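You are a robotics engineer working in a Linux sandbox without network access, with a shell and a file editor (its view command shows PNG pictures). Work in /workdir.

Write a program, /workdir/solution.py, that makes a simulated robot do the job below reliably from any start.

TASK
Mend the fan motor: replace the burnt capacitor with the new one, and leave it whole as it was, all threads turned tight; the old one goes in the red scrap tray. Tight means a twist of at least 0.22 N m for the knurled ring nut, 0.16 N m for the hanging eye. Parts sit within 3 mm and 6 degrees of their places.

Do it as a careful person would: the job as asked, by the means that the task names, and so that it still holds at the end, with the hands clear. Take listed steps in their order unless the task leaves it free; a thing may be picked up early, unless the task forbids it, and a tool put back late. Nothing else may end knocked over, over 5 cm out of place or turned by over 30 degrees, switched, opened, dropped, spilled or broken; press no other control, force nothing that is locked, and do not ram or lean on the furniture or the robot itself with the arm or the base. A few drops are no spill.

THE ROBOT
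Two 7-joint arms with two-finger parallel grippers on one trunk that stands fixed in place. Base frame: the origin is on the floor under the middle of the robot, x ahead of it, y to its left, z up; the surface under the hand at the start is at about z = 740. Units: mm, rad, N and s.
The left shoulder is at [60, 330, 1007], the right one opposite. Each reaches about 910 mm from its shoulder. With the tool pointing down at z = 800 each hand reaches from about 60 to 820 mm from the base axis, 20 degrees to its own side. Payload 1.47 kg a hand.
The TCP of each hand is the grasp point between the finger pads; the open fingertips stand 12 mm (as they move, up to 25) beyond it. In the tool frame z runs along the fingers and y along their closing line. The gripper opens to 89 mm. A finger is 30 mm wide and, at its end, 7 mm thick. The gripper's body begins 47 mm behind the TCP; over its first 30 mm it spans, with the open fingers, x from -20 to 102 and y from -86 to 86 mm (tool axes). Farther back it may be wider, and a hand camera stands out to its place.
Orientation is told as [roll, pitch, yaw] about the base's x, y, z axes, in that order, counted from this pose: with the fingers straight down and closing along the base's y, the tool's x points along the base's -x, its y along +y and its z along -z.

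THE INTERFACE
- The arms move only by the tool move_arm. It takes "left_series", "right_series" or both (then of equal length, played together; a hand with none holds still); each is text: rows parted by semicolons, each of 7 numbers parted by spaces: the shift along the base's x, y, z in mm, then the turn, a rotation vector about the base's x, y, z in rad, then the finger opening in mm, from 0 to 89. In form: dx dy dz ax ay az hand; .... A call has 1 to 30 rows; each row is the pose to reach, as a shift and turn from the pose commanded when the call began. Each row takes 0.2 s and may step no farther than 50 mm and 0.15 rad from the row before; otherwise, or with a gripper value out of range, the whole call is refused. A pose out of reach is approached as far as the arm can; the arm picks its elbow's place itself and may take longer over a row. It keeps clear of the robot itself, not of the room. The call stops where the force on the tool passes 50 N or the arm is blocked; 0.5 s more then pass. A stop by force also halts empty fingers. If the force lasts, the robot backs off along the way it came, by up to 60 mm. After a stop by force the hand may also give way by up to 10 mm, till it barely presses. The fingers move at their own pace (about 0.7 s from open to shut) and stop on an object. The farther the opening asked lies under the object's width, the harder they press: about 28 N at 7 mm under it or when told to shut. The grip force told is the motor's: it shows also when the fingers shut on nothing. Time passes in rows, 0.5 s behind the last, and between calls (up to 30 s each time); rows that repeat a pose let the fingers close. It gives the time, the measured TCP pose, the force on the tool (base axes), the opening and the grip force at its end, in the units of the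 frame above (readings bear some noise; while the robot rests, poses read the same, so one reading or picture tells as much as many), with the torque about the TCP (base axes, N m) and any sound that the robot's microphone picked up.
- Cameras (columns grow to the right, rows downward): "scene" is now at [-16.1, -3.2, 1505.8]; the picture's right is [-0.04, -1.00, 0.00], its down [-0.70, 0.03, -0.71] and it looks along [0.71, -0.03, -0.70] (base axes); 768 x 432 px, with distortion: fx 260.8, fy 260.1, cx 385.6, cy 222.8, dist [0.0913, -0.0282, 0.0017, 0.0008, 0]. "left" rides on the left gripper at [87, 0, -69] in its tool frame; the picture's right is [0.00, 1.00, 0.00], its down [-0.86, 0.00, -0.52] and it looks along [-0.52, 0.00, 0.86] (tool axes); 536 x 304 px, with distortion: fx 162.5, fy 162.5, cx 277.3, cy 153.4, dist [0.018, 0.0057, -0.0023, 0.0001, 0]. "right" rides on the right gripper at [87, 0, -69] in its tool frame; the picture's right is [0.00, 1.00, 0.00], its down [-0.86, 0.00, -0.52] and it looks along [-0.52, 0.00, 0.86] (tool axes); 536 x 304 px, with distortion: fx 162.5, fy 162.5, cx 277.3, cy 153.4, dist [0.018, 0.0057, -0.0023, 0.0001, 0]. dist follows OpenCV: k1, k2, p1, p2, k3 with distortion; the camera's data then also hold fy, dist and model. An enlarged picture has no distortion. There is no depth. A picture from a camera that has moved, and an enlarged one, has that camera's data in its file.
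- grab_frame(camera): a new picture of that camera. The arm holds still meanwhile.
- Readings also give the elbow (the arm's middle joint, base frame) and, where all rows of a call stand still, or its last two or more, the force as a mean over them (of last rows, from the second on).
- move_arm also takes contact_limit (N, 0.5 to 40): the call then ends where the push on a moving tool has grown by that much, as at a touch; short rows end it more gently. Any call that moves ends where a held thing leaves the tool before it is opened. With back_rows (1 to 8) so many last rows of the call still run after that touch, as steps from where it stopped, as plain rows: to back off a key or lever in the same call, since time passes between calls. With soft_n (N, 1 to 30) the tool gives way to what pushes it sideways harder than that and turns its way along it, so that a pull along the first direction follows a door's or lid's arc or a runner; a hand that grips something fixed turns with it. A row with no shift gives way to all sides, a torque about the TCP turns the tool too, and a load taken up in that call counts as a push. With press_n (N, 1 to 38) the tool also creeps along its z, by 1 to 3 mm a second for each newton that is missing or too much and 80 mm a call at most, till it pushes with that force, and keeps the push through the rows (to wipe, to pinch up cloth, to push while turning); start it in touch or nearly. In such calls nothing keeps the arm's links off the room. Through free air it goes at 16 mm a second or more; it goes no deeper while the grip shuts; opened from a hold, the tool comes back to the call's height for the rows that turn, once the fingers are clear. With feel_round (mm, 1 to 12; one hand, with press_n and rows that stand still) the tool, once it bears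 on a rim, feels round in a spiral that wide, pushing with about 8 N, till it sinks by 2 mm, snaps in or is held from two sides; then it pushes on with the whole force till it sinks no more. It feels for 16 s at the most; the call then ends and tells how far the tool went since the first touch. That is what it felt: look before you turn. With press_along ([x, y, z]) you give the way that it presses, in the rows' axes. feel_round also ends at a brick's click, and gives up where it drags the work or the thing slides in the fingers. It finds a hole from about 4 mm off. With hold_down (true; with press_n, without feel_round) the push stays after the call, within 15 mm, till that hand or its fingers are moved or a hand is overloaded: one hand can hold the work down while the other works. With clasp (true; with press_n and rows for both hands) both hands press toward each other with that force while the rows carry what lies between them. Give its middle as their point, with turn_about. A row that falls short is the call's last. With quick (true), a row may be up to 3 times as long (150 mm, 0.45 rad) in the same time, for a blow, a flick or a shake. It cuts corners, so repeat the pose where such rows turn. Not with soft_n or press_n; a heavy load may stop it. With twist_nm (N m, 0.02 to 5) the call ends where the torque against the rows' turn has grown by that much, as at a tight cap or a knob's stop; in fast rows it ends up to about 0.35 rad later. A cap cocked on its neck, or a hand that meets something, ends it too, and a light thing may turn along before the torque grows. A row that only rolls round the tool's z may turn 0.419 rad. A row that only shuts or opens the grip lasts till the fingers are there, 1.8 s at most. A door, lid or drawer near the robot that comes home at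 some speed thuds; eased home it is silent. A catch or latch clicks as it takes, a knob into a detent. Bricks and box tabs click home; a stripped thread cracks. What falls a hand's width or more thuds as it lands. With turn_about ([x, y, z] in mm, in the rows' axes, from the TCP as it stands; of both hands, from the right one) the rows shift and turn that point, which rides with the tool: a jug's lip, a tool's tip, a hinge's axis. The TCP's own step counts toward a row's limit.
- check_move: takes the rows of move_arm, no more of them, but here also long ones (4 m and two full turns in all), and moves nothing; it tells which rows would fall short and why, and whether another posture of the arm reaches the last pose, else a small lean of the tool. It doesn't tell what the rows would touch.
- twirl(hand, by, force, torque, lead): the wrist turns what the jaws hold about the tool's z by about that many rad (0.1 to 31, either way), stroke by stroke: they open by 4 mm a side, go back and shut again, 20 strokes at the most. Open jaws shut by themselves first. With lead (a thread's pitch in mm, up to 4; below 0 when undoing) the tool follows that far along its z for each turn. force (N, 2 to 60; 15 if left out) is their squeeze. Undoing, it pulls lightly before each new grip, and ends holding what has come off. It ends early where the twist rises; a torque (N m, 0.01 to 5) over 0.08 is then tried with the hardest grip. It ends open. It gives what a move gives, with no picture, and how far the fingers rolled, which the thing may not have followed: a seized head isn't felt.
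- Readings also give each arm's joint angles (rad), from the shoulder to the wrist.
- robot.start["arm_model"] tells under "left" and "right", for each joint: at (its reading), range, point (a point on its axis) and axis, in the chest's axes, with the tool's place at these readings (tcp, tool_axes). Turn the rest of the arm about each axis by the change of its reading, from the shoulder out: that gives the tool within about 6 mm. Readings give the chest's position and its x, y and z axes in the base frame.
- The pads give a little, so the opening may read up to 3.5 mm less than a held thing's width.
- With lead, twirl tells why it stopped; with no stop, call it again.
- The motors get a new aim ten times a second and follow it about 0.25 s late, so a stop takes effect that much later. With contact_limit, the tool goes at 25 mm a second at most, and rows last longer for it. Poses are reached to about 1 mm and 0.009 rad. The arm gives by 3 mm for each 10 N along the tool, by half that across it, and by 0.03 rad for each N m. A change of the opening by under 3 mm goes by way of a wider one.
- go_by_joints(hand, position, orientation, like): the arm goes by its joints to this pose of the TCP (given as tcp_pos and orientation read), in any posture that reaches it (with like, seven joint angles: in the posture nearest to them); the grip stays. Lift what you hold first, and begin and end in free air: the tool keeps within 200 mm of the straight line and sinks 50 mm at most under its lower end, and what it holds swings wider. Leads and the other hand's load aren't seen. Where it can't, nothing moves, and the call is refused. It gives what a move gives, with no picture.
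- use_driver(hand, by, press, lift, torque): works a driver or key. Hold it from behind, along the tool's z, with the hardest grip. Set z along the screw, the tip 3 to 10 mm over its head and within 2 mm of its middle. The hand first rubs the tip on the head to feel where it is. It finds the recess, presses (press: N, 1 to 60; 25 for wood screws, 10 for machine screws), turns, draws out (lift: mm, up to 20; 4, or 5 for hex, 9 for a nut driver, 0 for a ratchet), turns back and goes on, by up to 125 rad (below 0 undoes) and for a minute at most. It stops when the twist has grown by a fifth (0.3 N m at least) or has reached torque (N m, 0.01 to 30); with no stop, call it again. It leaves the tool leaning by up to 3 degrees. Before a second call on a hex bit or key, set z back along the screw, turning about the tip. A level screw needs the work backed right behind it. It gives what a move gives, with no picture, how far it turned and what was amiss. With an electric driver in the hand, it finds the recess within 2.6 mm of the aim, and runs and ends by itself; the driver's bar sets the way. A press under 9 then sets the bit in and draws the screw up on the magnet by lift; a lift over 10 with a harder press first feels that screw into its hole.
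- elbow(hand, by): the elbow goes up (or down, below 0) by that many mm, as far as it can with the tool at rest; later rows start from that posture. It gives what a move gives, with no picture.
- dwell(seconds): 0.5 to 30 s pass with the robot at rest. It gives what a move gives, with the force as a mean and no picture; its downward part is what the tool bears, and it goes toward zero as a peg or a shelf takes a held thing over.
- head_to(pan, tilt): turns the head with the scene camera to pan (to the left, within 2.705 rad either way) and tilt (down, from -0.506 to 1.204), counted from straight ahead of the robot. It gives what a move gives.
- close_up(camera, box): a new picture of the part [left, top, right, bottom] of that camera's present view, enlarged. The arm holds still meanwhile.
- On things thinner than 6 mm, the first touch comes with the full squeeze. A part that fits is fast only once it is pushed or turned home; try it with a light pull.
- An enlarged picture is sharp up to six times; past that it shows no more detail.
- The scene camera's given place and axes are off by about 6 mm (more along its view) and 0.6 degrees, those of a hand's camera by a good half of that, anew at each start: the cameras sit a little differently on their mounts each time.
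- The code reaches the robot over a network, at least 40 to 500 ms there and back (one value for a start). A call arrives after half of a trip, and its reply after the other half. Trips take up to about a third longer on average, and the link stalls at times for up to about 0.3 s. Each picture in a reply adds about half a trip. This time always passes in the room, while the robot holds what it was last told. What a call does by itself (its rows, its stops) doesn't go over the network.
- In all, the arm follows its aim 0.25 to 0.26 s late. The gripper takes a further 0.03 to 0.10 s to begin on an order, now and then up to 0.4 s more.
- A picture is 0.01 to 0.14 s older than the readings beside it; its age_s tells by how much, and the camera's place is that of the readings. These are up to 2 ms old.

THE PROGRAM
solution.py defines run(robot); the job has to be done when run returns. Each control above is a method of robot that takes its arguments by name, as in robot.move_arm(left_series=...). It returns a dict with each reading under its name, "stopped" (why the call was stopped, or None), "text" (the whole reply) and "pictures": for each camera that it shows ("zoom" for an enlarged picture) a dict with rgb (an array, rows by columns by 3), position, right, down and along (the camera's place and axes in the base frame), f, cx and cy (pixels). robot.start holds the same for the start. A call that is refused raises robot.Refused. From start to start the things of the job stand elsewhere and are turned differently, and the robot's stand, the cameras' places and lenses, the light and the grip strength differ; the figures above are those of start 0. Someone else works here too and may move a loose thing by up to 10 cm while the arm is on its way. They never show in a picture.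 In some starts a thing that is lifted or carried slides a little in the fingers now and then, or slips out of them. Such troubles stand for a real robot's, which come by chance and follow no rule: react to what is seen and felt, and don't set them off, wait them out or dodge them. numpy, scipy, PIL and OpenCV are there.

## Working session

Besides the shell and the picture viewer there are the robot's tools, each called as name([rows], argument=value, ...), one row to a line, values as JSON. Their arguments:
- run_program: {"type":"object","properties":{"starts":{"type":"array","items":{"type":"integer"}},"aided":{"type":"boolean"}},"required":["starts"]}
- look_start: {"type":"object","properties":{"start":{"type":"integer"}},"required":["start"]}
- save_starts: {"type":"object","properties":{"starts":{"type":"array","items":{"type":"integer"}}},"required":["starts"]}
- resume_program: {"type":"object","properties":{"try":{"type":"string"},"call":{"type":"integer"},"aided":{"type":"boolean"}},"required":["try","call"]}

Start 0 reads:
time: 0.0
left_tcp_pos: [318.1, 228.1, 1185.4]
left_orientation: [0.0, 0.0, 0.0]
left_wrist_force: [0.5, -0.2, -0.4]
left_ft_torque: [-0.02, 0.02, -0.01]
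left_opening: 89.3
left_gripper_force: 0.1
left_joint angles: [1.203, -0.691, -0.443, 1.911, -0.29, 1.861, -2.375]
left_elbow: [27.1, 477.9, 1263.5]
right_tcp_pos: [379.8, -95.0, 1206.0]
right_orientation: [0.0, 0.0, 0.0]
right_wrist_force: [0.2, 0.6, -0.1]
right_ft_torque: [-0.01, 0.01, 0.02]
right_opening: 89.0
right_gripper_force: 0.2
right_joint angles: [0.695, -0.169, -0.052, 1.527, -0.009, 1.784, -2.499]
right_elbow: [59.1, -329.3, 1304.7]
chest position: [0.1, -0.2, 1006.9]
chest axes: [[1.0, -0.0002, 0.0], [0.0002, 1.0, 0.0], [0.0, 0.0, 1.0]]
head pan, tilt: [-0.037, 0.775]
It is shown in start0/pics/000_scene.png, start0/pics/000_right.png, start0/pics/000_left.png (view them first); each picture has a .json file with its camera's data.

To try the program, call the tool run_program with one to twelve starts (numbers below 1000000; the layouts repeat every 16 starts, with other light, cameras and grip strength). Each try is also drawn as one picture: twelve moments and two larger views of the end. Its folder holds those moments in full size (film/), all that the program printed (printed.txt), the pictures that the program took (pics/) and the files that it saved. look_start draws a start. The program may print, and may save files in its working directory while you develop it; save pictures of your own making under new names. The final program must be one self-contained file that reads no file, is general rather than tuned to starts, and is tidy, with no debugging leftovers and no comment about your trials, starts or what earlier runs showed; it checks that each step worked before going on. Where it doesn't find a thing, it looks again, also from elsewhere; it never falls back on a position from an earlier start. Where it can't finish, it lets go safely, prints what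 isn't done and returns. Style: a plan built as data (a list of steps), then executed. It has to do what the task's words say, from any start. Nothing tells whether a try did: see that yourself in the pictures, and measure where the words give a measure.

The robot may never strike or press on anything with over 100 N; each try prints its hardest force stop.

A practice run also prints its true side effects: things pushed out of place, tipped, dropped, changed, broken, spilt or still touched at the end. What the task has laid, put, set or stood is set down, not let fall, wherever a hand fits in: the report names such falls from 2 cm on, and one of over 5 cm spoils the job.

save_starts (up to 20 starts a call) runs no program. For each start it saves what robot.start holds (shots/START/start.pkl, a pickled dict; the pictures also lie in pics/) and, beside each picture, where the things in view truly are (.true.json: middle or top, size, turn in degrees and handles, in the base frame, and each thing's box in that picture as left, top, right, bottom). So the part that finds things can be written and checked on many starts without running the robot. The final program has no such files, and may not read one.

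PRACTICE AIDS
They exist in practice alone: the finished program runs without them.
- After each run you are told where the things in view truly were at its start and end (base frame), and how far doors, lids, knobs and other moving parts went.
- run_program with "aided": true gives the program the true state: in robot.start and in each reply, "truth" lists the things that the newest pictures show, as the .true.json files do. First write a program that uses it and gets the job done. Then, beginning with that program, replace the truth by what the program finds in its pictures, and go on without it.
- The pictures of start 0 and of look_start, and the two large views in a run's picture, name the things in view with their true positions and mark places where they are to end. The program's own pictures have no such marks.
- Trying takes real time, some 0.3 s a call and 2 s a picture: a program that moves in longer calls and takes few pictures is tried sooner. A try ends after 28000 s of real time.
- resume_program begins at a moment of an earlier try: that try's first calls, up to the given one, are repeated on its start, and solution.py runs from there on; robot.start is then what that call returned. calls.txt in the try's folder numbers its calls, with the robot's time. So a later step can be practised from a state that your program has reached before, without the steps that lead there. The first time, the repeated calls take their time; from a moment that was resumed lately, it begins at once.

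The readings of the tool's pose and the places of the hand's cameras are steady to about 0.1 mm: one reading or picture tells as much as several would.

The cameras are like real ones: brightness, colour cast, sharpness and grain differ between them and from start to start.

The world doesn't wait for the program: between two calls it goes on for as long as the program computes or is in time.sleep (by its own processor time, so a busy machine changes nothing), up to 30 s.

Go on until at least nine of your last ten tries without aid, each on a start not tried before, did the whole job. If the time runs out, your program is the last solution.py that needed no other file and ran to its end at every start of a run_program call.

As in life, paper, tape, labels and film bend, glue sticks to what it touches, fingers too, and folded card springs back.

```bash
cd /workdir; ls -laR . | head -50; cat start0/pics/*.json; nproc; free -g; python3 -c "import cv2, scipy, numpy; print(cv2.__version__, scipy.__version__, numpy.__version__)"
```

```text
.:
total 16
drwxr-xr-x  4 agent agent 4096 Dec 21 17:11 .
drwxr-xr-x 22 root  root  4096 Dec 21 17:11 ..
drwxr-xr-x  2 agent agent 4096 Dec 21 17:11 pics
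drwxr-xr-x  3 agent agent 4096 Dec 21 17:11 start0

./pics:
total 8
drwxr-xr-x 2 agent agent 4096 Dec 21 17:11 .
drwxr-xr-x 4 agent agent 4096 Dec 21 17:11 ..

./start0:
total 12
drwxr-xr-x 3 agent agent 4096 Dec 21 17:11 .
drwxr-xr-x 4 agent agent 4096 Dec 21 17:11 ..
drwxr-xr-x 2 agent agent 4096 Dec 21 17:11 pics

./start0/pics:
total 880
drwxr-xr-x 2 agent agent   4096 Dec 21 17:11 .
drwxr-xr-x 3 agent agent   4096 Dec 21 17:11 ..
-rw-r--r-- 1 agent agent    268 Jan  1  1970 000_left.json
-rw-r--r-- 1 agent agent 229212 Jan  1  1970 000_left.png
-rw-r--r-- 1 agent agent    270 Jan  1  1970 000_right.json
-rw-r--r-- 1 agent agent 230123 Jan  1  1970 000_right.png
-rw-r--r-- 1 agent agent    271 Jan  1  1970 000_scene.json
-rw-r--r-- 1 agent agent 416302 Jan  1  1970 000_scene.png
{"position": [230.8, 227.7, 1254.8], "right": [-0.0, 1.0, 0.0014], "down": [0.8557, -0.0007, 0.5175], "along": [0.5175, 0.0012, -0.8557], "f": 162.5, "cx": 277.3, "cy": 153.4, "fy": 162.5, "dist": [0.018, 0.0057, -0.0023, 0.0001, 0], "model": "radial", "age_s": 0.031}{"position": [293.5, -95.0, 1275.2], "right": [0.0002, 1.0, 0.0013], "down": [0.8558, -0.0008, 0.5174], "along": [0.5174, 0.0009, -0.8558], "f": 162.5, "cx": 277.3, "cy": 153.4, "fy": 162.5, "dist": [0.018, 0.0057, -0.0023, 0.0001, 0], "model": "radial", "age_s": 0.028}{"position": [-16.1, -3.2, 1505.8], "right": [-0.0366, -0.9993, 0.0], "down": [-0.6995, 0.0256, -0.7142], "along": [0.7137, -0.0261, -0.7], "f": 260.8, "cx": 385.6, "cy": 222.8, "fy": 260.1, "dist": [0.0913, -0.0282, 0.0017, 0.0008, 0], "model": "radial", "age_s": 0.042}2
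               total        used        free      shared  buff/cache   available
Mem:               3           0           3           0           0           3
Swap:              0           0           0
4.12.0 1.16.1 2.3.5
```

View /workdir/start0/pics/000_scene.png

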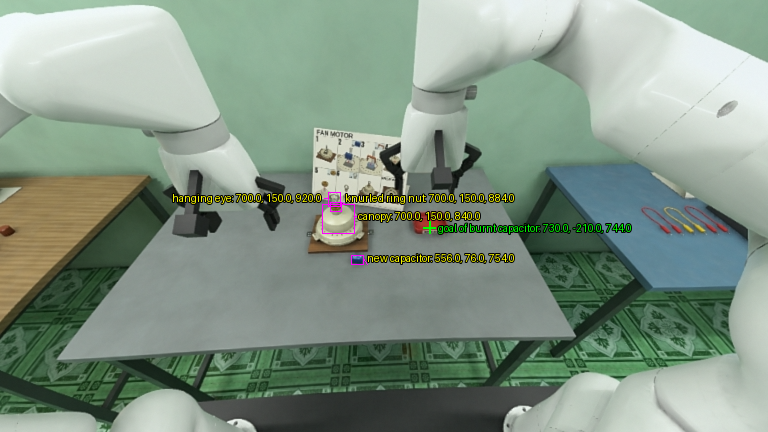

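View /workdir/start0/pics/000_right.png

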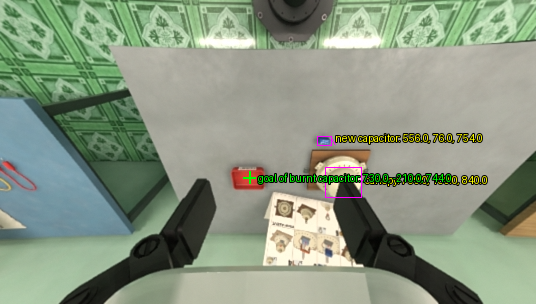

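View /workdir/start0/pics/000_left.png

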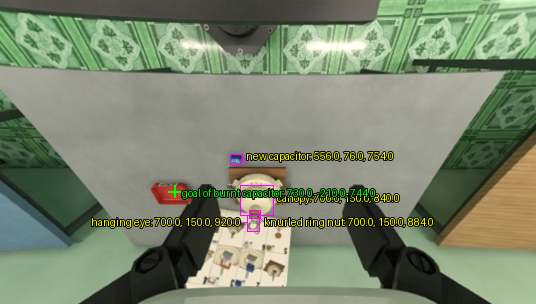

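save_starts(starts=[0,1,2,3,4,5,6,7,8,9,10,11,12,13,14,15])

```text
shots/0: start.pkl, pics/000_scene.true.json, pics/000_right.true.json, pics/000_left.true.json
shots/1: start.pkl, pics/000_scene.true.json, pics/000_right.true.json, pics/000_left.true.json
shots/2: start.pkl, pics/000_scene.true.json, pics/000_right.true.json, pics/000_left.true.json
shots/3: start.pkl, pics/000_scene.true.json, pics/000_right.true.json, pics/000_left.true.json
shots/4: start.pkl, pics/000_scene.true.json, pics/000_right.true.json, pics/000_left.true.json
shots/5: start.pkl, pics/000_scene.true.json, pics/000_right.true.json, pics/000_left.true.json
shots/6: start.pkl, pics/000_scene.true.json, pics/000_right.true.json, pics/000_left.true.json
shots/7: start.pkl, pics/000_scene.true.json, pics/000_right.true.json, pics/000_left.true.json
shots/8: start.pkl, pics/000_scene.true.json, pics/000_right.true.json, pics/000_left.true.json
shots/9: start.pkl, pics/000_scene.true.json, pics/000_right.true.json, pics/000_left.true.json
shots/10: start.pkl, pics/000_scene.true.json, pics/000_right.true.json, pics/000_left.true.json
shots/11: start.pkl, pics/000_scene.true.json, pics/000_right.true.json, pics/000_left.true.json
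shots/12: start.pkl, pics/000_scene.true.json, pics/000_right.true.json, pics/000_left.true.json
shots/13: start.pkl, pics/000_scene.true.json, pics/000_right.true.json, pics/000_left.true.json
shots/14: start.pkl, pics/000_scene.true.json, pics/000_right.true.json, pics/000_left.true.json
shots/15: start.pkl, pics/000_scene.true.json, pics/000_right.true.json, pics/000_left.true.json
```

```bash
cd /workdir; cat > solution.py <<'EOF'
import pickle
def run(robot):
    print(robot.start.keys())
    print(robot.start.get('truth'))
    r = robot.close_up(camera="scene", box=[300,115,428,215])
    print(r['text'])
    r = robot.close_up(camera="scene", box=[280,185,408,275])
    r = robot.close_up(camera="left", box=[180,200,310,304])
    r = robot.close_up(camera="right", box=[250,180,380,280])
    print(r.keys(), r['pictures'].keys())
    print({k:(v if k!='rgb' else v.shape) for k,v in r['pictures']['zoom'].items()})
EOF
```

```text
(no output)
```

run_program(starts=[0], aided=true)

```text
start 0: the program ran to its end; ended at 1 s after 4 calls; force stops 0; side effects: none; picture: runs/002_start0/film.png
truly, at the start (base frame, mm): canopy middle [700.0, 150.0, 840.0], turned -90.0 degrees; new capacitor middle [556.0, 76.0, 754.0], turned -96.0 degrees; knurled ring nut middle [700.0, 150.0, 884.0], turned -90.0 degrees; hanging eye middle [700.0, 150.0, 920.0], turned -90.0 degrees; fan scrap tray top [730.0, -210.0, 744.0], turned -90.0 degrees
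truly, at the end (base frame, mm): canopy middle [700.0, 150.0, 840.0], turned -90.0 degrees; new capacitor middle [556.0, 76.0, 754.0], turned -96.0 degrees; knurled ring nut middle [700.0, 150.0, 884.0], turned -90.0 degrees; hanging eye middle [700.0, 150.0, 920.0], turned -90.0 degrees; fan scrap tray top [730.0, -210.0, 744.0], turned -90.0 degrees
dict_keys(['stopped', 'text', 'time', 'left_tcp_pos', 'left_orientation', 'left_wrist_force', 'left_ft_torque', 'left_opening', 'left_gripper_force', 'left_joint angles', 'left_elbow', 'right_tcp_pos', 'right_orientation', 'right_wrist_force', 'right_ft_torque', 'right_opening', 'right_gripper_force', 'right_joint angles', 'right_elbow', 'chest position', 'chest axes', 'head pan, tilt', 'truth', 'pictures', 'arm_model'])
[{'name': 'canopy', 'centre': [700.0, 150.0, 840.0], 'size': [119.0, 119.0, 76.0], 'yaw': -90.0, 'tilt': 0, 'foot_top_z': [802.0, 878.0]}, {'name': 'new capacitor', 'centre': [556.0, 76.0, 754.0], 'size': [38.0, 18.0, 28.0], 'yaw': -96.0, 'tilt': 0, 'foot_top_z': [740.0, 768.0]}, {'name': 'knurled ring nut', 'centre': [700.0, 150.0, 884.0], 'size': [36.0, 36.0, 12.0], 'yaw': -90.0, 'tilt': 0, 'foot_top_z': [878.0, 890.0]}, {'name': 'hanging eye', 'centre': [700.0, 150.0, 920.0], 'size': [41.0, 22.0, 52.0], 'yaw': -90.0, 'tilt': 0, 'foot_top_z': [894.0, 947.0]}, {'name': 'fan scrap tray', 'top': [730.0, -210.0, 744.0], 'size': [124.0, 94.0], 'yaw': -90.0}]
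4.40 times; it has an f, cx and cy of its own
dict_keys(['stopped', 'text', '3.09 times; it has an f, cx and cy of its own', 'truth', 'pictures']) dict_keys(['zoom'])
{'position': array([ 293.5,  -94.9, 1275.2]), 'right': array([-0.    ,  1.    ,  0.0013]), 'down': array([ 8.558e-01, -6.000e-04,  5.174e-01]), 'along': array([ 0.5174,  0.0011, -0.8558]), 'f': 502.4, 'cx': 152.6, 'cy': -82.2, 'age_s': 0.025, 'rgb': (306, 536, 3)}
```

```bash
cd /workdir; ls -R runs/002_start0; cat runs/002_start0/calls.txt; for i in $(seq 0 15); do echo $i; cat shots/$i/pics/000_scene.true.json | python3 -c "
import json,sys
d=json.load(sys.stdin)
for t in (d if isinstance(d,list) else d.get('things',d)): print('   ',t)"; done
```

```text
runs/002_start0:
calls.txt
film
film.png
pics
printed.txt
solution.py

runs/002_start0/film:
00_0s.png
01_0s.png
02_0s.png
03_0s.png
04_0s.png
05_0s.png
06_1s.png
07_1s.png
08_1s.png
09_1s.png
10_1s.png
11_1s.png

runs/002_start0/pics:
000_left.json
000_left.png
000_right.json
000_right.png
000_scene.json
000_scene.png
001_zoom.json
001_zoom.png
002_zoom.json
002_zoom.png
003_zoom.json
003_zoom.png
004_zoom.json
004_zoom.png
1 0.1 s close_up
2 0.3 s close_up
3 0.5 s close_up
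4 0.7 s close_up
0
    {'name': 'canopy', 'centre': [700.0, 150.0, 840.0], 'size': [119.0, 119.0, 76.0], 'yaw': -90.0, 'tilt': 0, 'foot_top_z': [802.0, 878.0], 'box': [322, 204, 354, 233]}
    {'name': 'new capacitor', 'centre': [556.0, 76.0, 754.0], 'size': [38.0, 18.0, 28.0], 'yaw': -96.0, 'tilt': 0, 'foot_top_z': [740.0, 768.0], 'box': [351, 255, 363, 264]}
    {'name': 'knurled ring nut', 'centre': [700.0, 150.0, 884.0], 'size': [36.0, 36.0, 12.0], 'yaw': -90.0, 'tilt': 0, 'foot_top_z': [878.0, 890.0], 'box': [330, 202, 341, 211]}
    {'name': 'hanging eye', 'centre': [700.0, 150.0, 920.0], 'size': [41.0, 22.0, 52.0], 'yaw': -90.0, 'tilt': 0, 'foot_top_z': [894.0, 947.0], 'box': [328, 192, 340, 206]}
    {'name': 'fan scrap tray', 'top': [730.0, -210.0, 744.0], 'size': [124.0, 94.0], 'yaw': -90.0}
1
    {'name': 'canopy', 'centre': [600.0, 150.0, 840.0], 'size': [119.0, 119.0, 76.0], 'yaw': -90.0, 'tilt': 0, 'foot_top_z': [802.0, 878.0], 'box': [298, 201, 338, 237]}
    {'name': 'new capacitor', 'centre': [496.0, -126.0, 754.0], 'size': [38.0, 18.0, 28.0], 'yaw': -133.0, 'tilt': 0, 'foot_top_z': [740.0, 768.0], 'box': [401, 245, 415, 259]}
    {'name': 'knurled ring nut', 'centre': [600.0, 150.0, 884.0], 'size': [36.0, 36.0, 12.0], 'yaw': -90.0, 'tilt': 0, 'foot_top_z': [878.0, 890.0], 'box': [308, 199, 321, 210]}
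    {'name': 'hanging eye', 'centre': [600.0, 150.0, 920.0], 'size': [41.0, 22.0, 52.0], 'yaw': -90.0, 'tilt': 0, 'foot_top_z': [894.0, 947.0], 'box': [305, 189, 319, 205]}
    {'name': 'fan scrap tray', 'top': [642.0, -92.0, 744.0], 'size': [124.0, 94.0], 'yaw': 92.0}
2
    {'name': 'canopy', 'centre': [600.0, 50.0, 840.0], 'size': [119.0, 119.0, 76.0], 'yaw': -90.0, 'tilt': 0, 'foot_top_z': [802.0, 878.0], 'box': [313, 195, 362, 240]}
    {'name': 'new capacitor', 'centre': [685.0, -113.0, 754.0], 'size': [38.0, 18.0, 28.0], 'yaw': -58.0, 'tilt': 0, 'foot_top_z': [740.0, 768.0], 'box': [390, 197, 405, 213]}
    {'name': 'knurled ring nut', 'centre': [600.0, 50.0, 884.0], 'size': [36.0, 36.0, 12.0], 'yaw': -90.0, 'tilt': 0, 'foot_top_z': [878.0, 890.0], 'box': [326, 192, 342, 206]}
    {'name': 'hanging eye', 'centre': [600.0, 50.0, 920.0], 'size': [41.0, 22.0, 52.0], 'yaw': -90.0, 'tilt': 0, 'foot_top_z': [894.0, 947.0], 'box': [324, 179, 341, 199]}
    {'name': 'fan scrap tray', 'top': [501.0, -200.0, 744.0], 'size': [124.0, 94.0], 'yaw': 177.0}
3
    {'name': 'canopy', 'centre': [700.0, 100.0, 840.0], 'size': [119.0, 119.0, 76.0], 'yaw': -90.0, 'tilt': 0, 'foot_top_z': [802.0, 878.0], 'box': [308, 201, 346, 234]}
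    {'name': 'new capacitor', 'centre': [590.0, -130.0, 754.0], 'size': [38.0, 18.0, 28.0], 'yaw': -142.0, 'tilt': 0, 'foot_top_z': [740.0, 768.0], 'box': [395, 243, 408, 258]}
    {'name': 'knurled ring nut', 'centre': [700.0, 100.0, 884.0], 'size': [36.0, 36.0, 12.0], 'yaw': -90.0, 'tilt': 0, 'foot_top_z': [878.0, 890.0], 'box': [318, 197, 331, 207]}
    {'name': 'hanging eye', 'centre': [700.0, 100.0, 920.0], 'size': [41.0, 22.0, 52.0], 'yaw': -90.0, 'tilt': 0, 'foot_top_z': [894.0, 947.0], 'box': [316, 186, 329, 201]}
    {'name': 'fan scrap tray', 'top': [730.0, -260.0, 744.0], 'size': [124.0, 94.0], 'yaw': -90.0}
4
    {'name': 'canopy', 'centre': [600.0, 250.0, 840.0], 'size': [119.0, 119.0, 76.0], 'yaw': -90.0, 'tilt': 0, 'foot_top_z': [802.0, 878.0], 'box': [327, 200, 365, 234]}
    {'name': 'new capacitor', 'centre': [600.0, 50.0, 754.0], 'size': [38.0, 18.0, 28.0], 'yaw': 164.0, 'tilt': 0, 'foot_top_z': [740.0, 768.0], 'box': [401, 230, 411, 244]}
    {'name': 'knurled ring nut', 'centre': [600.0, 250.0, 884.0], 'size': [36.0, 36.0, 12.0], 'yaw': -90.0, 'tilt': 0, 'foot_top_z': [878.0, 890.0], 'box': [338, 197, 350, 208]}
    {'name': 'hanging eye', 'centre': [600.0, 250.0, 920.0], 'size': [41.0, 22.0, 52.0], 'yaw': -90.0, 'tilt': 0, 'foot_top_z': [894.0, 947.0], 'box': [336, 186, 349, 202]}
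    {'name': 'fan scrap tray', 'top': [560.0, -54.0, 744.0], 'size': [124.0, 94.0], 'yaw': -180.0}
5
    {'name': 'canopy', 'centre': [600.0, 200.0, 840.0], 'size': [119.0, 119.0, 76.0], 'yaw': -90.0, 'tilt': 0, 'foot_top_z': [802.0, 878.0], 'box': [343, 193, 381, 227]}
    {'name': 'new capacitor', 'centre': [480.0, 43.0, 754.0], 'size': [38.0, 18.0, 28.0], 'yaw': 42.0, 'tilt': 0, 'foot_top_z': [740.0, 768.0], 'box': [398, 251, 410, 266]}
    {'name': 'knurled ring nut', 'centre': [600.0, 200.0, 884.0], 'size': [36.0, 36.0, 12.0], 'yaw': -90.0, 'tilt': 0, 'foot_top_z': [878.0, 890.0], 'box': [355, 190, 367, 200]}
    {'name': 'hanging eye', 'centre': [600.0, 200.0, 920.0], 'size': [41.0, 22.0, 52.0], 'yaw': -90.0, 'tilt': 0, 'foot_top_z': [894.0, 947.0], 'box': [353, 178, 366, 194]}
    {'name': 'fan scrap tray', 'top': [630.0, -160.0, 744.0], 'size': [124.0, 94.0], 'yaw': -90.0}
6
    {'name': 'canopy', 'centre': [650.0, 250.0, 840.0], 'size': [119.0, 119.0, 76.0], 'yaw': -90.0, 'tilt': 0, 'foot_top_z': [802.0, 878.0], 'box': [341, 197, 373, 226]}
    {'name': 'new capacitor', 'centre': [451.0, 196.0, 754.0], 'size': [38.0, 18.0, 28.0], 'yaw': -114.0, 'tilt': 0, 'foot_top_z': [740.0, 768.0], 'box': [351, 262, 364, 275]}
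    {'name': 'knurled ring nut', 'centre': [650.0, 250.0, 884.0], 'size': [36.0, 36.0, 12.0], 'yaw': -90.0, 'tilt': 0, 'foot_top_z': [878.0, 890.0], 'box': [351, 194, 361, 202]}
    {'name': 'hanging eye', 'centre': [650.0, 250.0, 920.0], 'size': [41.0, 22.0, 52.0], 'yaw': -90.0, 'tilt': 0, 'foot_top_z': [894.0, 947.0], 'box': [349, 183, 360, 197]}
    {'name': 'fan scrap tray', 'top': [654.0, 11.0, 744.0], 'size': [124.0, 94.0], 'yaw': -126.0}
7
    {'name': 'canopy', 'centre': [600.0, 200.0, 840.0], 'size': [119.0, 119.0, 76.0], 'yaw': -90.0, 'tilt': 0, 'foot_top_z': [802.0, 878.0], 'box': [326, 195, 361, 227]}
    {'name': 'new capacitor', 'centre': [390.0, 156.0, 754.0], 'size': [38.0, 18.0, 28.0], 'yaw': -159.0, 'tilt': 0, 'foot_top_z': [740.0, 768.0], 'box': [343, 267, 351, 282]}
    {'name': 'knurled ring nut', 'centre': [600.0, 200.0, 884.0], 'size': [36.0, 36.0, 12.0], 'yaw': -90.0, 'tilt': 0, 'foot_top_z': [878.0, 890.0], 'box': [335, 193, 347, 202]}
    {'name': 'hanging eye', 'centre': [600.0, 200.0, 920.0], 'size': [41.0, 22.0, 52.0], 'yaw': -90.0, 'tilt': 0, 'foot_top_z': [894.0, 947.0], 'box': [334, 182, 346, 197]}
    {'name': 'fan scrap tray', 'top': [630.0, -160.0, 744.0], 'size': [124.0, 94.0], 'yaw': -90.0}
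8
    {'name': 'canopy', 'centre': [600.0, 150.0, 840.0], 'size': [119.0, 119.0, 76.0], 'yaw': -90.0, 'tilt': 0, 'foot_top_z': [802.0, 878.0], 'box': [294, 206, 333, 242]}
    {'name': 'new capacitor', 'centre': [675.0, -12.0, 754.0], 'size': [38.0, 18.0, 28.0], 'yaw': -18.0, 'tilt': 0, 'foot_top_z': [740.0, 768.0], 'box': [360, 209, 368, 223]}
    {'name': 'knurled ring nut', 'centre': [600.0, 150.0, 884.0], 'size': [36.0, 36.0, 12.0], 'yaw': -90.0, 'tilt': 0, 'foot_top_z': [878.0, 890.0], 'box': [303, 205, 316, 216]}
    {'name': 'hanging eye', 'centre': [600.0, 150.0, 920.0], 'size': [41.0, 22.0, 52.0], 'yaw': -90.0, 'tilt': 0, 'foot_top_z': [894.0, 947.0], 'box': [300, 194, 314, 210]}
    {'name': 'fan scrap tray', 'top': [630.0, -210.0, 744.0], 'size': [124.0, 94.0], 'yaw': -90.0}
9
    {'name': 'canopy', 'centre': [650.0, 200.0, 840.0], 'size': [119.0, 119.0, 76.0], 'yaw': -90.0, 'tilt': 0, 'foot_top_z': [802.0, 878.0], 'box': [312, 216, 355, 255]}
    {'name': 'new capacitor', 'centre': [703.0, -18.0, 754.0], 'size': [38.0, 18.0, 28.0], 'yaw': -9.0, 'tilt': 0, 'foot_top_z': [740.0, 768.0], 'box': [406, 233, 414, 249]}
    {'name': 'knurled ring nut', 'centre': [650.0, 200.0, 884.0], 'size': [36.0, 36.0, 12.0], 'yaw': -90.0, 'tilt': 0, 'foot_top_z': [878.0, 890.0], 'box': [324, 213, 337, 224]}
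    {'name': 'hanging eye', 'centre': [650.0, 200.0, 920.0], 'size': [41.0, 22.0, 52.0], 'yaw': -90.0, 'tilt': 0, 'foot_top_z': [894.0, 947.0], 'box': [321, 200, 337, 218]}
    {'name': 'fan scrap tray', 'top': [680.0, -160.0, 744.0], 'size': [124.0, 94.0], 'yaw': -90.0}
10
    {'name': 'canopy', 'centre': [700.0, 300.0, 840.0], 'size': [119.0, 119.0, 76.0], 'yaw': -90.0, 'tilt': 0, 'foot_top_z': [802.0, 878.0], 'box': [335, 193, 367, 222]}
    {'name': 'new capacitor', 'centre': [583.0, 229.0, 754.0], 'size': [38.0, 18.0, 28.0], 'yaw': -73.0, 'tilt': 0, 'foot_top_z': [740.0, 768.0], 'box': [357, 241, 368, 250]}
    {'name': 'knurled ring nut', 'centre': [700.0, 300.0, 884.0], 'size': [36.0, 36.0, 12.0], 'yaw': -90.0, 'tilt': 0, 'foot_top_z': [878.0, 890.0], 'box': [344, 190, 355, 198]}
    {'name': 'hanging eye', 'centre': [700.0, 300.0, 920.0], 'size': [41.0, 22.0, 52.0], 'yaw': -90.0, 'tilt': 0, 'foot_top_z': [894.0, 947.0], 'box': [343, 179, 354, 193]}
    {'name': 'fan scrap tray', 'top': [569.0, 72.0, 744.0], 'size': [124.0, 94.0], 'yaw': 140.0}
11
    {'name': 'canopy', 'centre': [600.0, 250.0, 840.0], 'size': [119.0, 119.0, 76.0], 'yaw': -90.0, 'tilt': 0, 'foot_top_z': [802.0, 878.0], 'box': [352, 203, 385, 234]}
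    {'name': 'new capacitor', 'centre': [464.0, 359.0, 754.0], 'size': [38.0, 18.0, 28.0], 'yaw': 61.0, 'tilt': 0, 'foot_top_z': [740.0, 768.0], 'box': [322, 246, 333, 259]}
    {'name': 'knurled ring nut', 'centre': [600.0, 250.0, 884.0], 'size': [36.0, 36.0, 12.0], 'yaw': -90.0, 'tilt': 0, 'foot_top_z': [878.0, 890.0], 'box': [362, 201, 373, 210]}
    {'name': 'hanging eye', 'centre': [600.0, 250.0, 920.0], 'size': [41.0, 22.0, 52.0], 'yaw': -90.0, 'tilt': 0, 'foot_top_z': [894.0, 947.0], 'box': [361, 190, 372, 205]}
    {'name': 'fan scrap tray', 'top': [630.0, -110.0, 744.0], 'size': [124.0, 94.0], 'yaw': -90.0}
12
    {'name': 'canopy', 'centre': [700.0, 150.0, 840.0], 'size': [119.0, 119.0, 76.0], 'yaw': -90.0, 'tilt': 0, 'foot_top_z': [802.0, 878.0], 'box': [307, 216, 349, 253]}
    {'name': 'new capacitor', 'centre': [720.0, -40.0, 754.0], 'size': [38.0, 18.0, 28.0], 'yaw': 133.0, 'tilt': 0, 'foot_top_z': [740.0, 768.0], 'box': [386, 236, 399, 252]}
    {'name': 'knurled ring nut', 'centre': [700.0, 150.0, 884.0], 'size': [36.0, 36.0, 12.0], 'yaw': -90.0, 'tilt': 0, 'foot_top_z': [878.0, 890.0], 'box': [319, 212, 333, 224]}
    {'name': 'hanging eye', 'centre': [700.0, 150.0, 920.0], 'size': [41.0, 22.0, 52.0], 'yaw': -90.0, 'tilt': 0, 'foot_top_z': [894.0, 947.0], 'box': [316, 200, 331, 217]}
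    {'name': 'fan scrap tray', 'top': [730.0, -210.0, 744.0], 'size': [124.0, 94.0], 'yaw': -90.0}
13
    {'name': 'canopy', 'centre': [650.0, 100.0, 840.0], 'size': [119.0, 119.0, 76.0], 'yaw': -90.0, 'tilt': 0, 'foot_top_z': [802.0, 878.0], 'box': [311, 193, 354, 232]}
    {'name': 'new capacitor', 'centre': [486.0, -32.0, 754.0], 'size': [38.0, 18.0, 28.0], 'yaw': -58.0, 'tilt': 0, 'foot_top_z': [740.0, 768.0], 'box': [374, 264, 390, 281]}
    {'name': 'knurled ring nut', 'centre': [650.0, 100.0, 884.0], 'size': [36.0, 36.0, 12.0], 'yaw': -90.0, 'tilt': 0, 'foot_top_z': [878.0, 890.0], 'box': [322, 190, 337, 201]}
    {'name': 'hanging eye', 'centre': [650.0, 100.0, 920.0], 'size': [41.0, 22.0, 52.0], 'yaw': -90.0, 'tilt': 0, 'foot_top_z': [894.0, 947.0], 'box': [320, 177, 335, 196]}
    {'name': 'fan scrap tray', 'top': [680.0, -260.0, 744.0], 'size': [124.0, 94.0], 'yaw': -90.0}
14
    {'name': 'canopy', 'centre': [650.0, 200.0, 840.0], 'size': [119.0, 119.0, 76.0], 'yaw': -90.0, 'tilt': 0, 'foot_top_z': [802.0, 878.0], 'box': [324, 206, 365, 243]}
    {'name': 'new capacitor', 'centre': [749.0, 51.0, 754.0], 'size': [38.0, 18.0, 28.0], 'yaw': -28.0, 'tilt': 0, 'foot_top_z': [740.0, 768.0], 'box': [391, 213, 402, 228]}
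    {'name': 'knurled ring nut', 'centre': [650.0, 200.0, 884.0], 'size': [36.0, 36.0, 12.0], 'yaw': -90.0, 'tilt': 0, 'foot_top_z': [878.0, 890.0], 'box': [336, 203, 350, 214]}
    {'name': 'hanging eye', 'centre': [650.0, 200.0, 920.0], 'size': [41.0, 22.0, 52.0], 'yaw': -90.0, 'tilt': 0, 'foot_top_z': [894.0, 947.0], 'box': [334, 191, 349, 208]}
    {'name': 'fan scrap tray', 'top': [680.0, -160.0, 744.0], 'size': [124.0, 94.0], 'yaw': -90.0}
15
    {'name': 'canopy', 'centre': [650.0, 150.0, 840.0], 'size': [119.0, 119.0, 76.0], 'yaw': -90.0, 'tilt': 0, 'foot_top_z': [802.0, 878.0], 'box': [338, 200, 376, 235]}
    {'name': 'new capacitor', 'centre': [711.0, -26.0, 754.0], 'size': [38.0, 18.0, 28.0], 'yaw': -177.0, 'tilt': 0, 'foot_top_z': [740.0, 768.0], 'box': [410, 214, 417, 228]}
    {'name': 'knurled ring nut', 'centre': [650.0, 150.0, 884.0], 'size': [36.0, 36.0, 12.0], 'yaw': -90.0, 'tilt': 0, 'foot_top_z': [878.0, 890.0], 'box': [349, 197, 362, 208]}
    {'name': 'hanging eye', 'centre': [650.0, 150.0, 920.0], 'size': [41.0, 22.0, 52.0], 'yaw': -90.0, 'tilt': 0, 'foot_top_z': [894.0, 947.0], 'box': [348, 186, 361, 202]}
    {'name': 'fan scrap tray', 'top': [611.0, -168.0, 744.0], 'size': [124.0, 94.0], 'yaw': -179.0}
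```

View /workdir/runs/002_start0/pics/001_zoom.png

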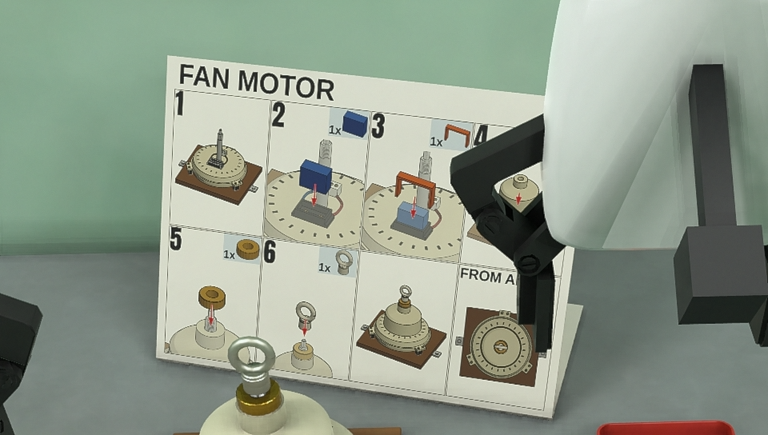

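View /workdir/runs/002_start0/pics/002_zoom.png

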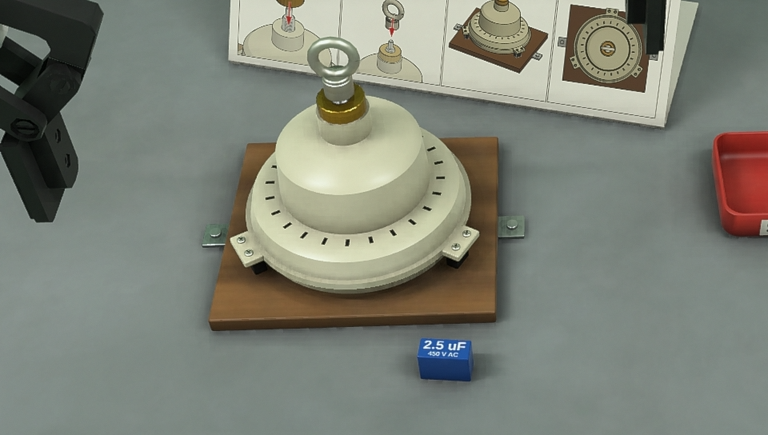

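View /workdir/runs/002_start0/film.png

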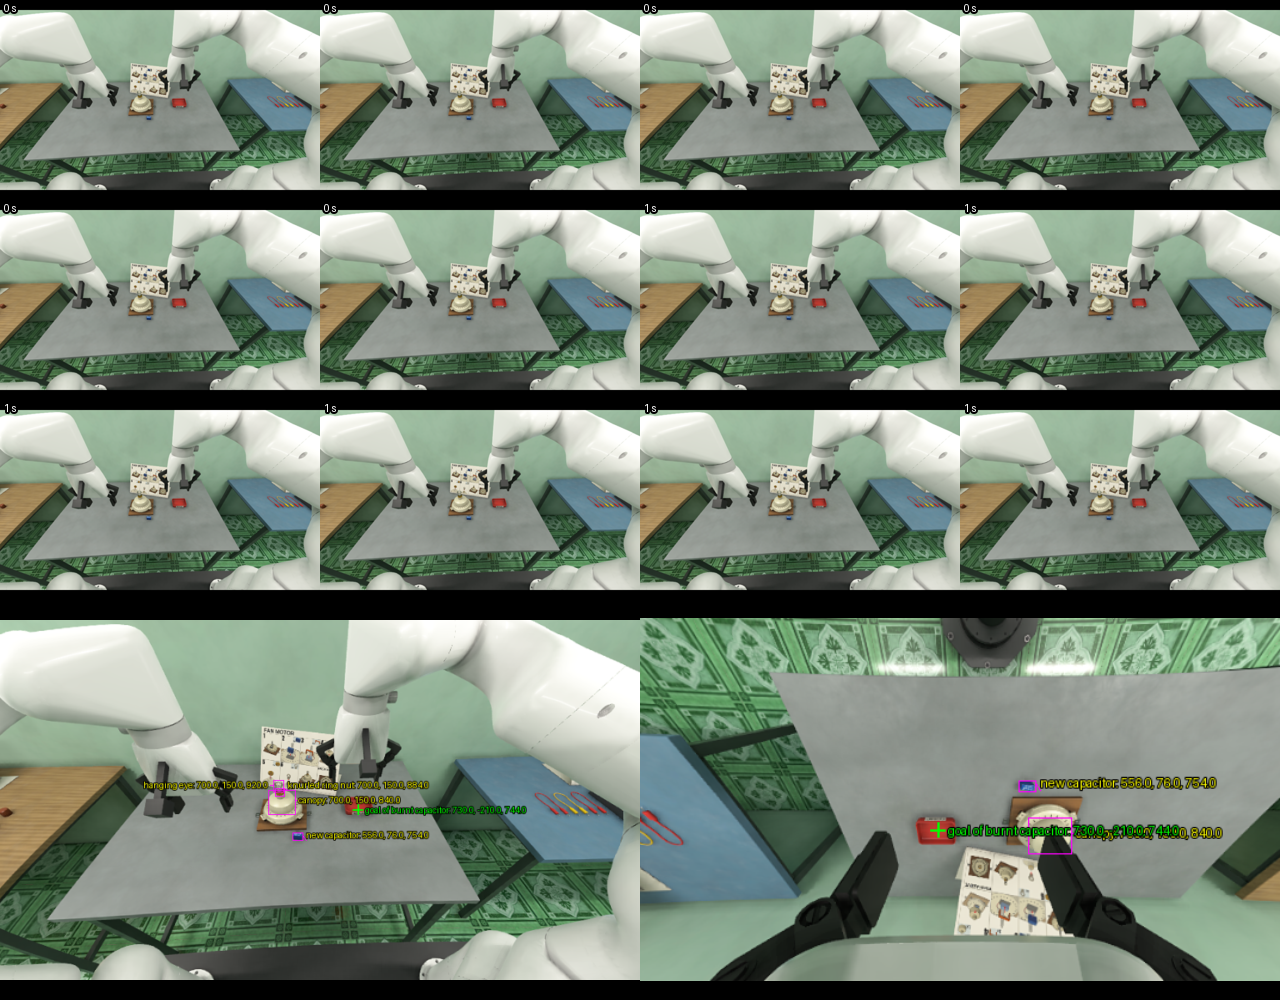

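```bash
cd /workdir; mkdir -p dev; python3 - <<'EOF'
import cv2, numpy as np, pickle
ims=[]
for i in range(16):
    s=pickle.load(open(f'shots/{i}/start.pkl','rb'))
    im=s['pictures']['scene']['rgb'][:,:,::-1].copy()
    c=cv2.resize(im[100:340,200:560],None,fx=1.3,fy=1.3,interpolation=cv2.INTER_CUBIC)
    cv2.putText(c,str(i),(5,25),0,0.9,(0,0,255),2)
    ims.append(c)
    p=s['pictures']['scene']
    print(i,s['left_tcp_pos'],s['left_orientation'],s['right_tcp_pos'],s['right_orientation'],s['chest position'],s['head pan, tilt'],p['position'],p['f'],s['pictures']['left']['f'],s['pictures']['right']['f'], s['left_joint angles'], s['right_joint angles'])
g=np.vstack([np.hstack(ims[r*4:r*4+4]) for r in range(4)])
cv2.imwrite('dev/all.png',g)
s=pickle.load(open(f'shots/0/start.pkl','rb'))
print(s['arm_model']); print(s['text'])
print({k:v for k,v in s['pictures']['left'].items() if k!='rgb'})
EOF
```

```text
0 [318.1, 228.1, 1185.4] [0.0, 0.0, 0.0] [379.8, -95.0, 1206.0] [0.0, 0.0, 0.0] [0.1, -0.2, 1006.9] [-0.037, 0.775] [ -16.1   -3.2 1505.8] 260.8 162.5 162.5 [1.203, -0.691, -0.443, 1.911, -0.29, 1.861, -2.375] [0.695, -0.169, -0.052, 1.527, -0.009, 1.784, -2.499]
1 [323.6, 220.7, 1132.2] [0.0, 0.0, 0.0] [379.7, -96.2, 1180.4] [0.0, 0.0, 0.0] [-0.1, 0.1, 1006.9] [-0.082, 0.857] [ -20.6   -6.7 1498.9] 287.3 162.5 162.5 [0.981, -0.681, -0.356, 2.105, -0.223, 1.682, -2.468] [0.756, -0.209, -0.103, 1.644, -0.021, 1.705, -2.489]
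2 [359.9, 154.4, 1159.5] [0.0, 0.0, 0.0] [347.9, -179.2, 1221.0] [0.0, 0.0, 0.0] [-0.0, 0.2, 1007.0] [-0.098, 0.853] [ -20.5   -7.9 1499.2] 360.5 162.5 162.5 [1.089, -0.435, -0.398, 1.866, -0.164, 1.679, -2.435] [1.234, -0.452, -0.48, 1.66, -0.213, 1.881, -2.412]
3 [352.8, 169.7, 1124.4] [0.0, 0.0, 0.0] [350.9, -173.7, 1224.5] [0.0, 0.0, 0.0] [-0.2, -0.2, 1006.8] [-0.122, 0.792] [ -17.5  -10.3 1504.3] 301.8 162.5 162.5 [1.307, -0.581, -0.546, 2.019, -0.29, 1.63, -2.323] [1.236, -0.426, -0.485, 1.632, -0.204, 1.885, -2.417]
4 [402.8, 376.4, 1132.2] [0.0, 0.0, 0.0] [385.5, -69.4, 1220.8] [0.0, 0.0, 0.0] [-0.0, 0.1, 1006.8] [0.162, 0.831] [ -20.    13.3 1501.1] 288.9 162.5 162.5 [-1.143, -0.606, 0.672, 1.955, 0.365, 1.676, 2.616] [0.604, -0.073, 0.066, 1.379, 0.005, 1.836, -2.47]
5 [420.2, 313.8, 1140.0] [0.0, 0.0, 0.0] [318.2, -37.0, 1158.9] [0.0, 0.0, 0.0] [0.1, 0.0, 1007.2] [0.175, 0.857] [ -21.6   14.2 1498.9] 292.3 162.5 162.5 [1.438, -0.757, -0.838, 1.864, -0.552, 1.803, -2.524] [0.733, -0.251, 0.094, 1.749, 0.023, 1.642, -2.316]
6 [314.9, 232.9, 1204.4] [0.0, 0.0, 0.0] [320.2, -7.1, 1219.3] [0.0, 0.0, 0.0] [0.0, 0.3, 1007.1] [0.199, 0.819] [ -19.9   16.6 1502.1] 265.6 162.5 162.5 [1.168, -0.661, -0.421, 1.84, -0.269, 1.908, -2.403] [0.721, -0.086, 0.157, 1.396, 0.014, 1.831, -2.26]
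7 [291.7, 261.6, 1200.3] [0.0, 0.0, 0.0] [384.0, -76.7, 1195.2] [0.0, 0.0, 0.0] [0.0, 0.1, 1007.0] [0.082, 0.873] [ -21.5    6.6 1497.6] 266.0 162.5 162.5 [1.019, -0.744, -0.346, 1.913, -0.246, 1.932, -2.47] [0.581, -0.136, 0.073, 1.527, 0.01, 1.751, -2.487]
8 [356.1, 163.2, 1148.9] [0.0, 0.0, 0.0] [381.0, -90.3, 1150.9] [0.0, 0.0, 0.0] [-0.0, 0.1, 1007.0] [-0.122, 0.845] [ -20.3  -10.  1499.9] 286.9 162.5 162.5 [1.045, -0.468, -0.374, 1.925, -0.166, 1.656, -2.447] [0.768, -0.225, -0.105, 1.749, -0.024, 1.618, -2.478]
9 [319.4, 226.3, 1171.6] [0.0, 0.0, 0.0] [380.2, -93.3, 1210.1] [0.0, 0.0, 0.0] [0.1, 0.0, 1007.0] [0.061, 0.757] [ -15.3    5.2 1507.3] 344.0 162.5 162.5 [1.218, -0.712, -0.456, 1.96, -0.302, 1.829, -2.358] [0.653, -0.157, -0.014, 1.503, -0.002, 1.798, -2.503]
10 [328.3, 326.2, 1168.0] [0.0, 0.0, 0.0] [320.4, -3.9, 1225.2] [0.0, 0.0, 0.0] [-0.0, 0.1, 1006.8] [0.192, 0.787] [ -18.3   16.3 1504.7] 275.4 162.5 162.5 [1.513, -1.045, -0.59, 1.943, -0.585, 2.08, -2.265] [0.84, -0.065, 0.054, 1.354, 0.003, 1.852, -2.248]
11 [393.9, 314.3, 1137.6] [0.0, 0.0, 0.0] [318.0, -40.0, 1172.2] [0.0, 0.0, 0.0] [-0.0, 0.1, 1006.9] [0.258, 0.829] [ -21.6   21.2 1501.1] 267.3 162.5 162.5 [1.438, -0.86, -0.766, 1.936, -0.579, 1.854, -2.443] [0.724, -0.244, 0.096, 1.703, 0.023, 1.682, -2.32]
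12 [330.5, 210.1, 1199.7] [0.0, 0.0, 0.0] [381.5, -88.1, 1209.2] [0.0, 0.0, 0.0] [0.1, 0.1, 1007.1] [-0.023, 0.733] [ -14.    -2.  1509.4] 340.6 162.5 162.5 [1.014, -0.553, -0.353, 1.824, -0.19, 1.84, -2.484] [0.579, -0.145, 0.056, 1.494, 0.009, 1.794, -2.505]
13 [364.9, 142.1, 1164.3] [0.0, 0.0, 0.0] [364.0, -143.9, 1136.1] [0.0, 0.0, 0.0] [-0.1, -0.1, 1007.0] [-0.052, 0.827] [ -18.8   -4.4 1501.5] 344.3 162.5 162.5 [1.023, -0.379, -0.347, 1.819, -0.127, 1.681, -2.457] [1.07, -0.422, -0.386, 1.929, -0.155, 1.606, -2.431]
14 [339.9, 194.8, 1226.0] [0.002, 0.002, 0.0] [382.6, -82.8, 1160.6] [0.0, 0.0, 0.0] [0.1, -0.0, 1007.1] [0.115, 0.787] [ -17.2    9.8 1504.8] 321.4 162.5 162.5 [0.974, -0.443, -0.33, 1.67, -0.147, 1.894, -2.513] [0.696, -0.195, -0.037, 1.691, -0.007, 1.646, -2.482]
15 [345.8, 183.7, 1122.3] [0.0, 0.0, 0.0] [383.0, -81.6, 1131.0] [0.0, 0.0, 0.0] [-0.0, 0.1, 1006.8] [0.066, 0.812] [ -18.     5.5 1502.8] 312.8 162.5 162.5 [1.173, -0.599, -0.468, 2.061, -0.257, 1.625, -2.379] [0.723, -0.218, -0.058, 1.801, -0.012, 1.559, -2.475]
{'left': {'at': [1.20271, -0.69098, -0.44331, 1.91079, -0.28938, 1.8607, -2.37469], 'range': [[-3.05433, 3.05433], [-2.02458, 2.05949], [-3.05433, 3.05433], [-0.05236, 3.15905], [-3.05433, 3.05433], [-1.65806, 3.10669], [-3.05433, 3.05433]], 'point': [[60.0, 330.0, 0.0], [60.0, 330.0, 0.0], [-7.2, 504.2, 225.8], [27.0, 478.2, 256.0], [263.3, 281.1, 425.1], [263.3, 281.1, 425.1], [318.1, 228.3, 328.1]], 'axis': [[0.0, 0.0, -1.0], [0.933, 0.3598, 0.0], [0.2293, -0.5947, -0.7706], [0.7239, 0.6334, -0.2734], [-0.6899, 0.6651, -0.2858], [0.694, 0.7199, 0.0001], [0.0, -0.0001, 1.0]], 'slides': [False, False, False, False, False, False, False], 'tcp': [318.1, 228.4, 178.3], 'tool_axes': [[-1.0, 0.0002, 0.0], [0.0002, 1.0, 0.0001], [0.0, 0.0001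, -1.0]]}, 'right': {'at': [0.69447, -0.16912, -0.05149, 1.52681, -0.0089, 1.78355, -2.49966], 'range': [[-3.05433, 3.05433], [-2.02458, 2.05949], [-3.05433, 3.05433], [-0.05236, 3.15905], [-3.05433, 3.05433], [-1.65806, 3.10669], [-3.05433, 3.05433]], 'point': [[60.0, -330.0, 0.0], [60.0, -330.0, 0.0], [22.1, -361.6, 288.8], [63.5, -330.6, 297.6], [319.0, -140.5, 445.8], [319.0, -140.5, 445.8], [379.9, -95.0, 348.8]], 'axis': [[0.0, 0.0, 1.0], [-0.6399, 0.7684, 0.0], [-0.1293, -0.1077, 0.9857], [-0.6001, 0.7999, 0.0087], [0.783, 0.5851, 0.2113], [-0.5986, 0.801, 0.0], [0.0001, 0.0001, -1.0]], 'slides': [False, False, False, False, False, False, False], 'tcp': [379.9, -95.0, 199.0], 'tool_axes': [[-1.0, 0.0002, -0.0001], [0.0002, 1.0, 0.0001], [0.0001, 0.0001, -1.0]]}}
time: 0.0
left_tcp_pos: [318.1, 228.1, 1185.4]
left_orientation: [0.0, 0.0, 0.0]
left_wrist_force: [0.5, -0.2, -0.4]
left_ft_torque: [-0.02, 0.02, -0.01]
left_opening: 89.3
left_gripper_force: 0.1
left_joint angles: [1.203, -0.691, -0.443, 1.911, -0.29, 1.861, -2.375]
left_elbow: [27.1, 477.9, 1263.5]
right_tcp_pos: [379.8, -95.0, 1206.0]
right_orientation: [0.0, 0.0, 0.0]
right_wrist_force: [0.2, 0.6, -0.1]
right_ft_torque: [-0.01, 0.01, 0.02]
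right_opening: 89.0
right_gripper_force: 0.2
right_joint angles: [0.695, -0.169, -0.052, 1.527, -0.009, 1.784, -2.499]
right_elbow: [59.1, -329.3, 1304.7]
chest position: [0.1, -0.2, 1006.9]
chest axes: [[1.0, -0.0002, 0.0], [0.0002, 1.0, 0.0], [0.0, 0.0, 1.0]]
head pan, tilt: [-0.037, 0.775]
{'position': array([ 230.8,  227.7, 1254.8]), 'right': array([-0.    ,  1.    ,  0.0014]), 'down': array([ 8.557e-01, -7.000e-04,  5.175e-01]), 'along': array([ 0.5175,  0.0012, -0.8557]), 'f': 162.5, 'cx': 277.3, 'cy': 153.4, 'fy': 162.5, 'dist': array([ 0.018 ,  0.0057, -0.0023,  0.0001,  0.    ]), 'model': 'radial', 'age_s': 0.031}
```

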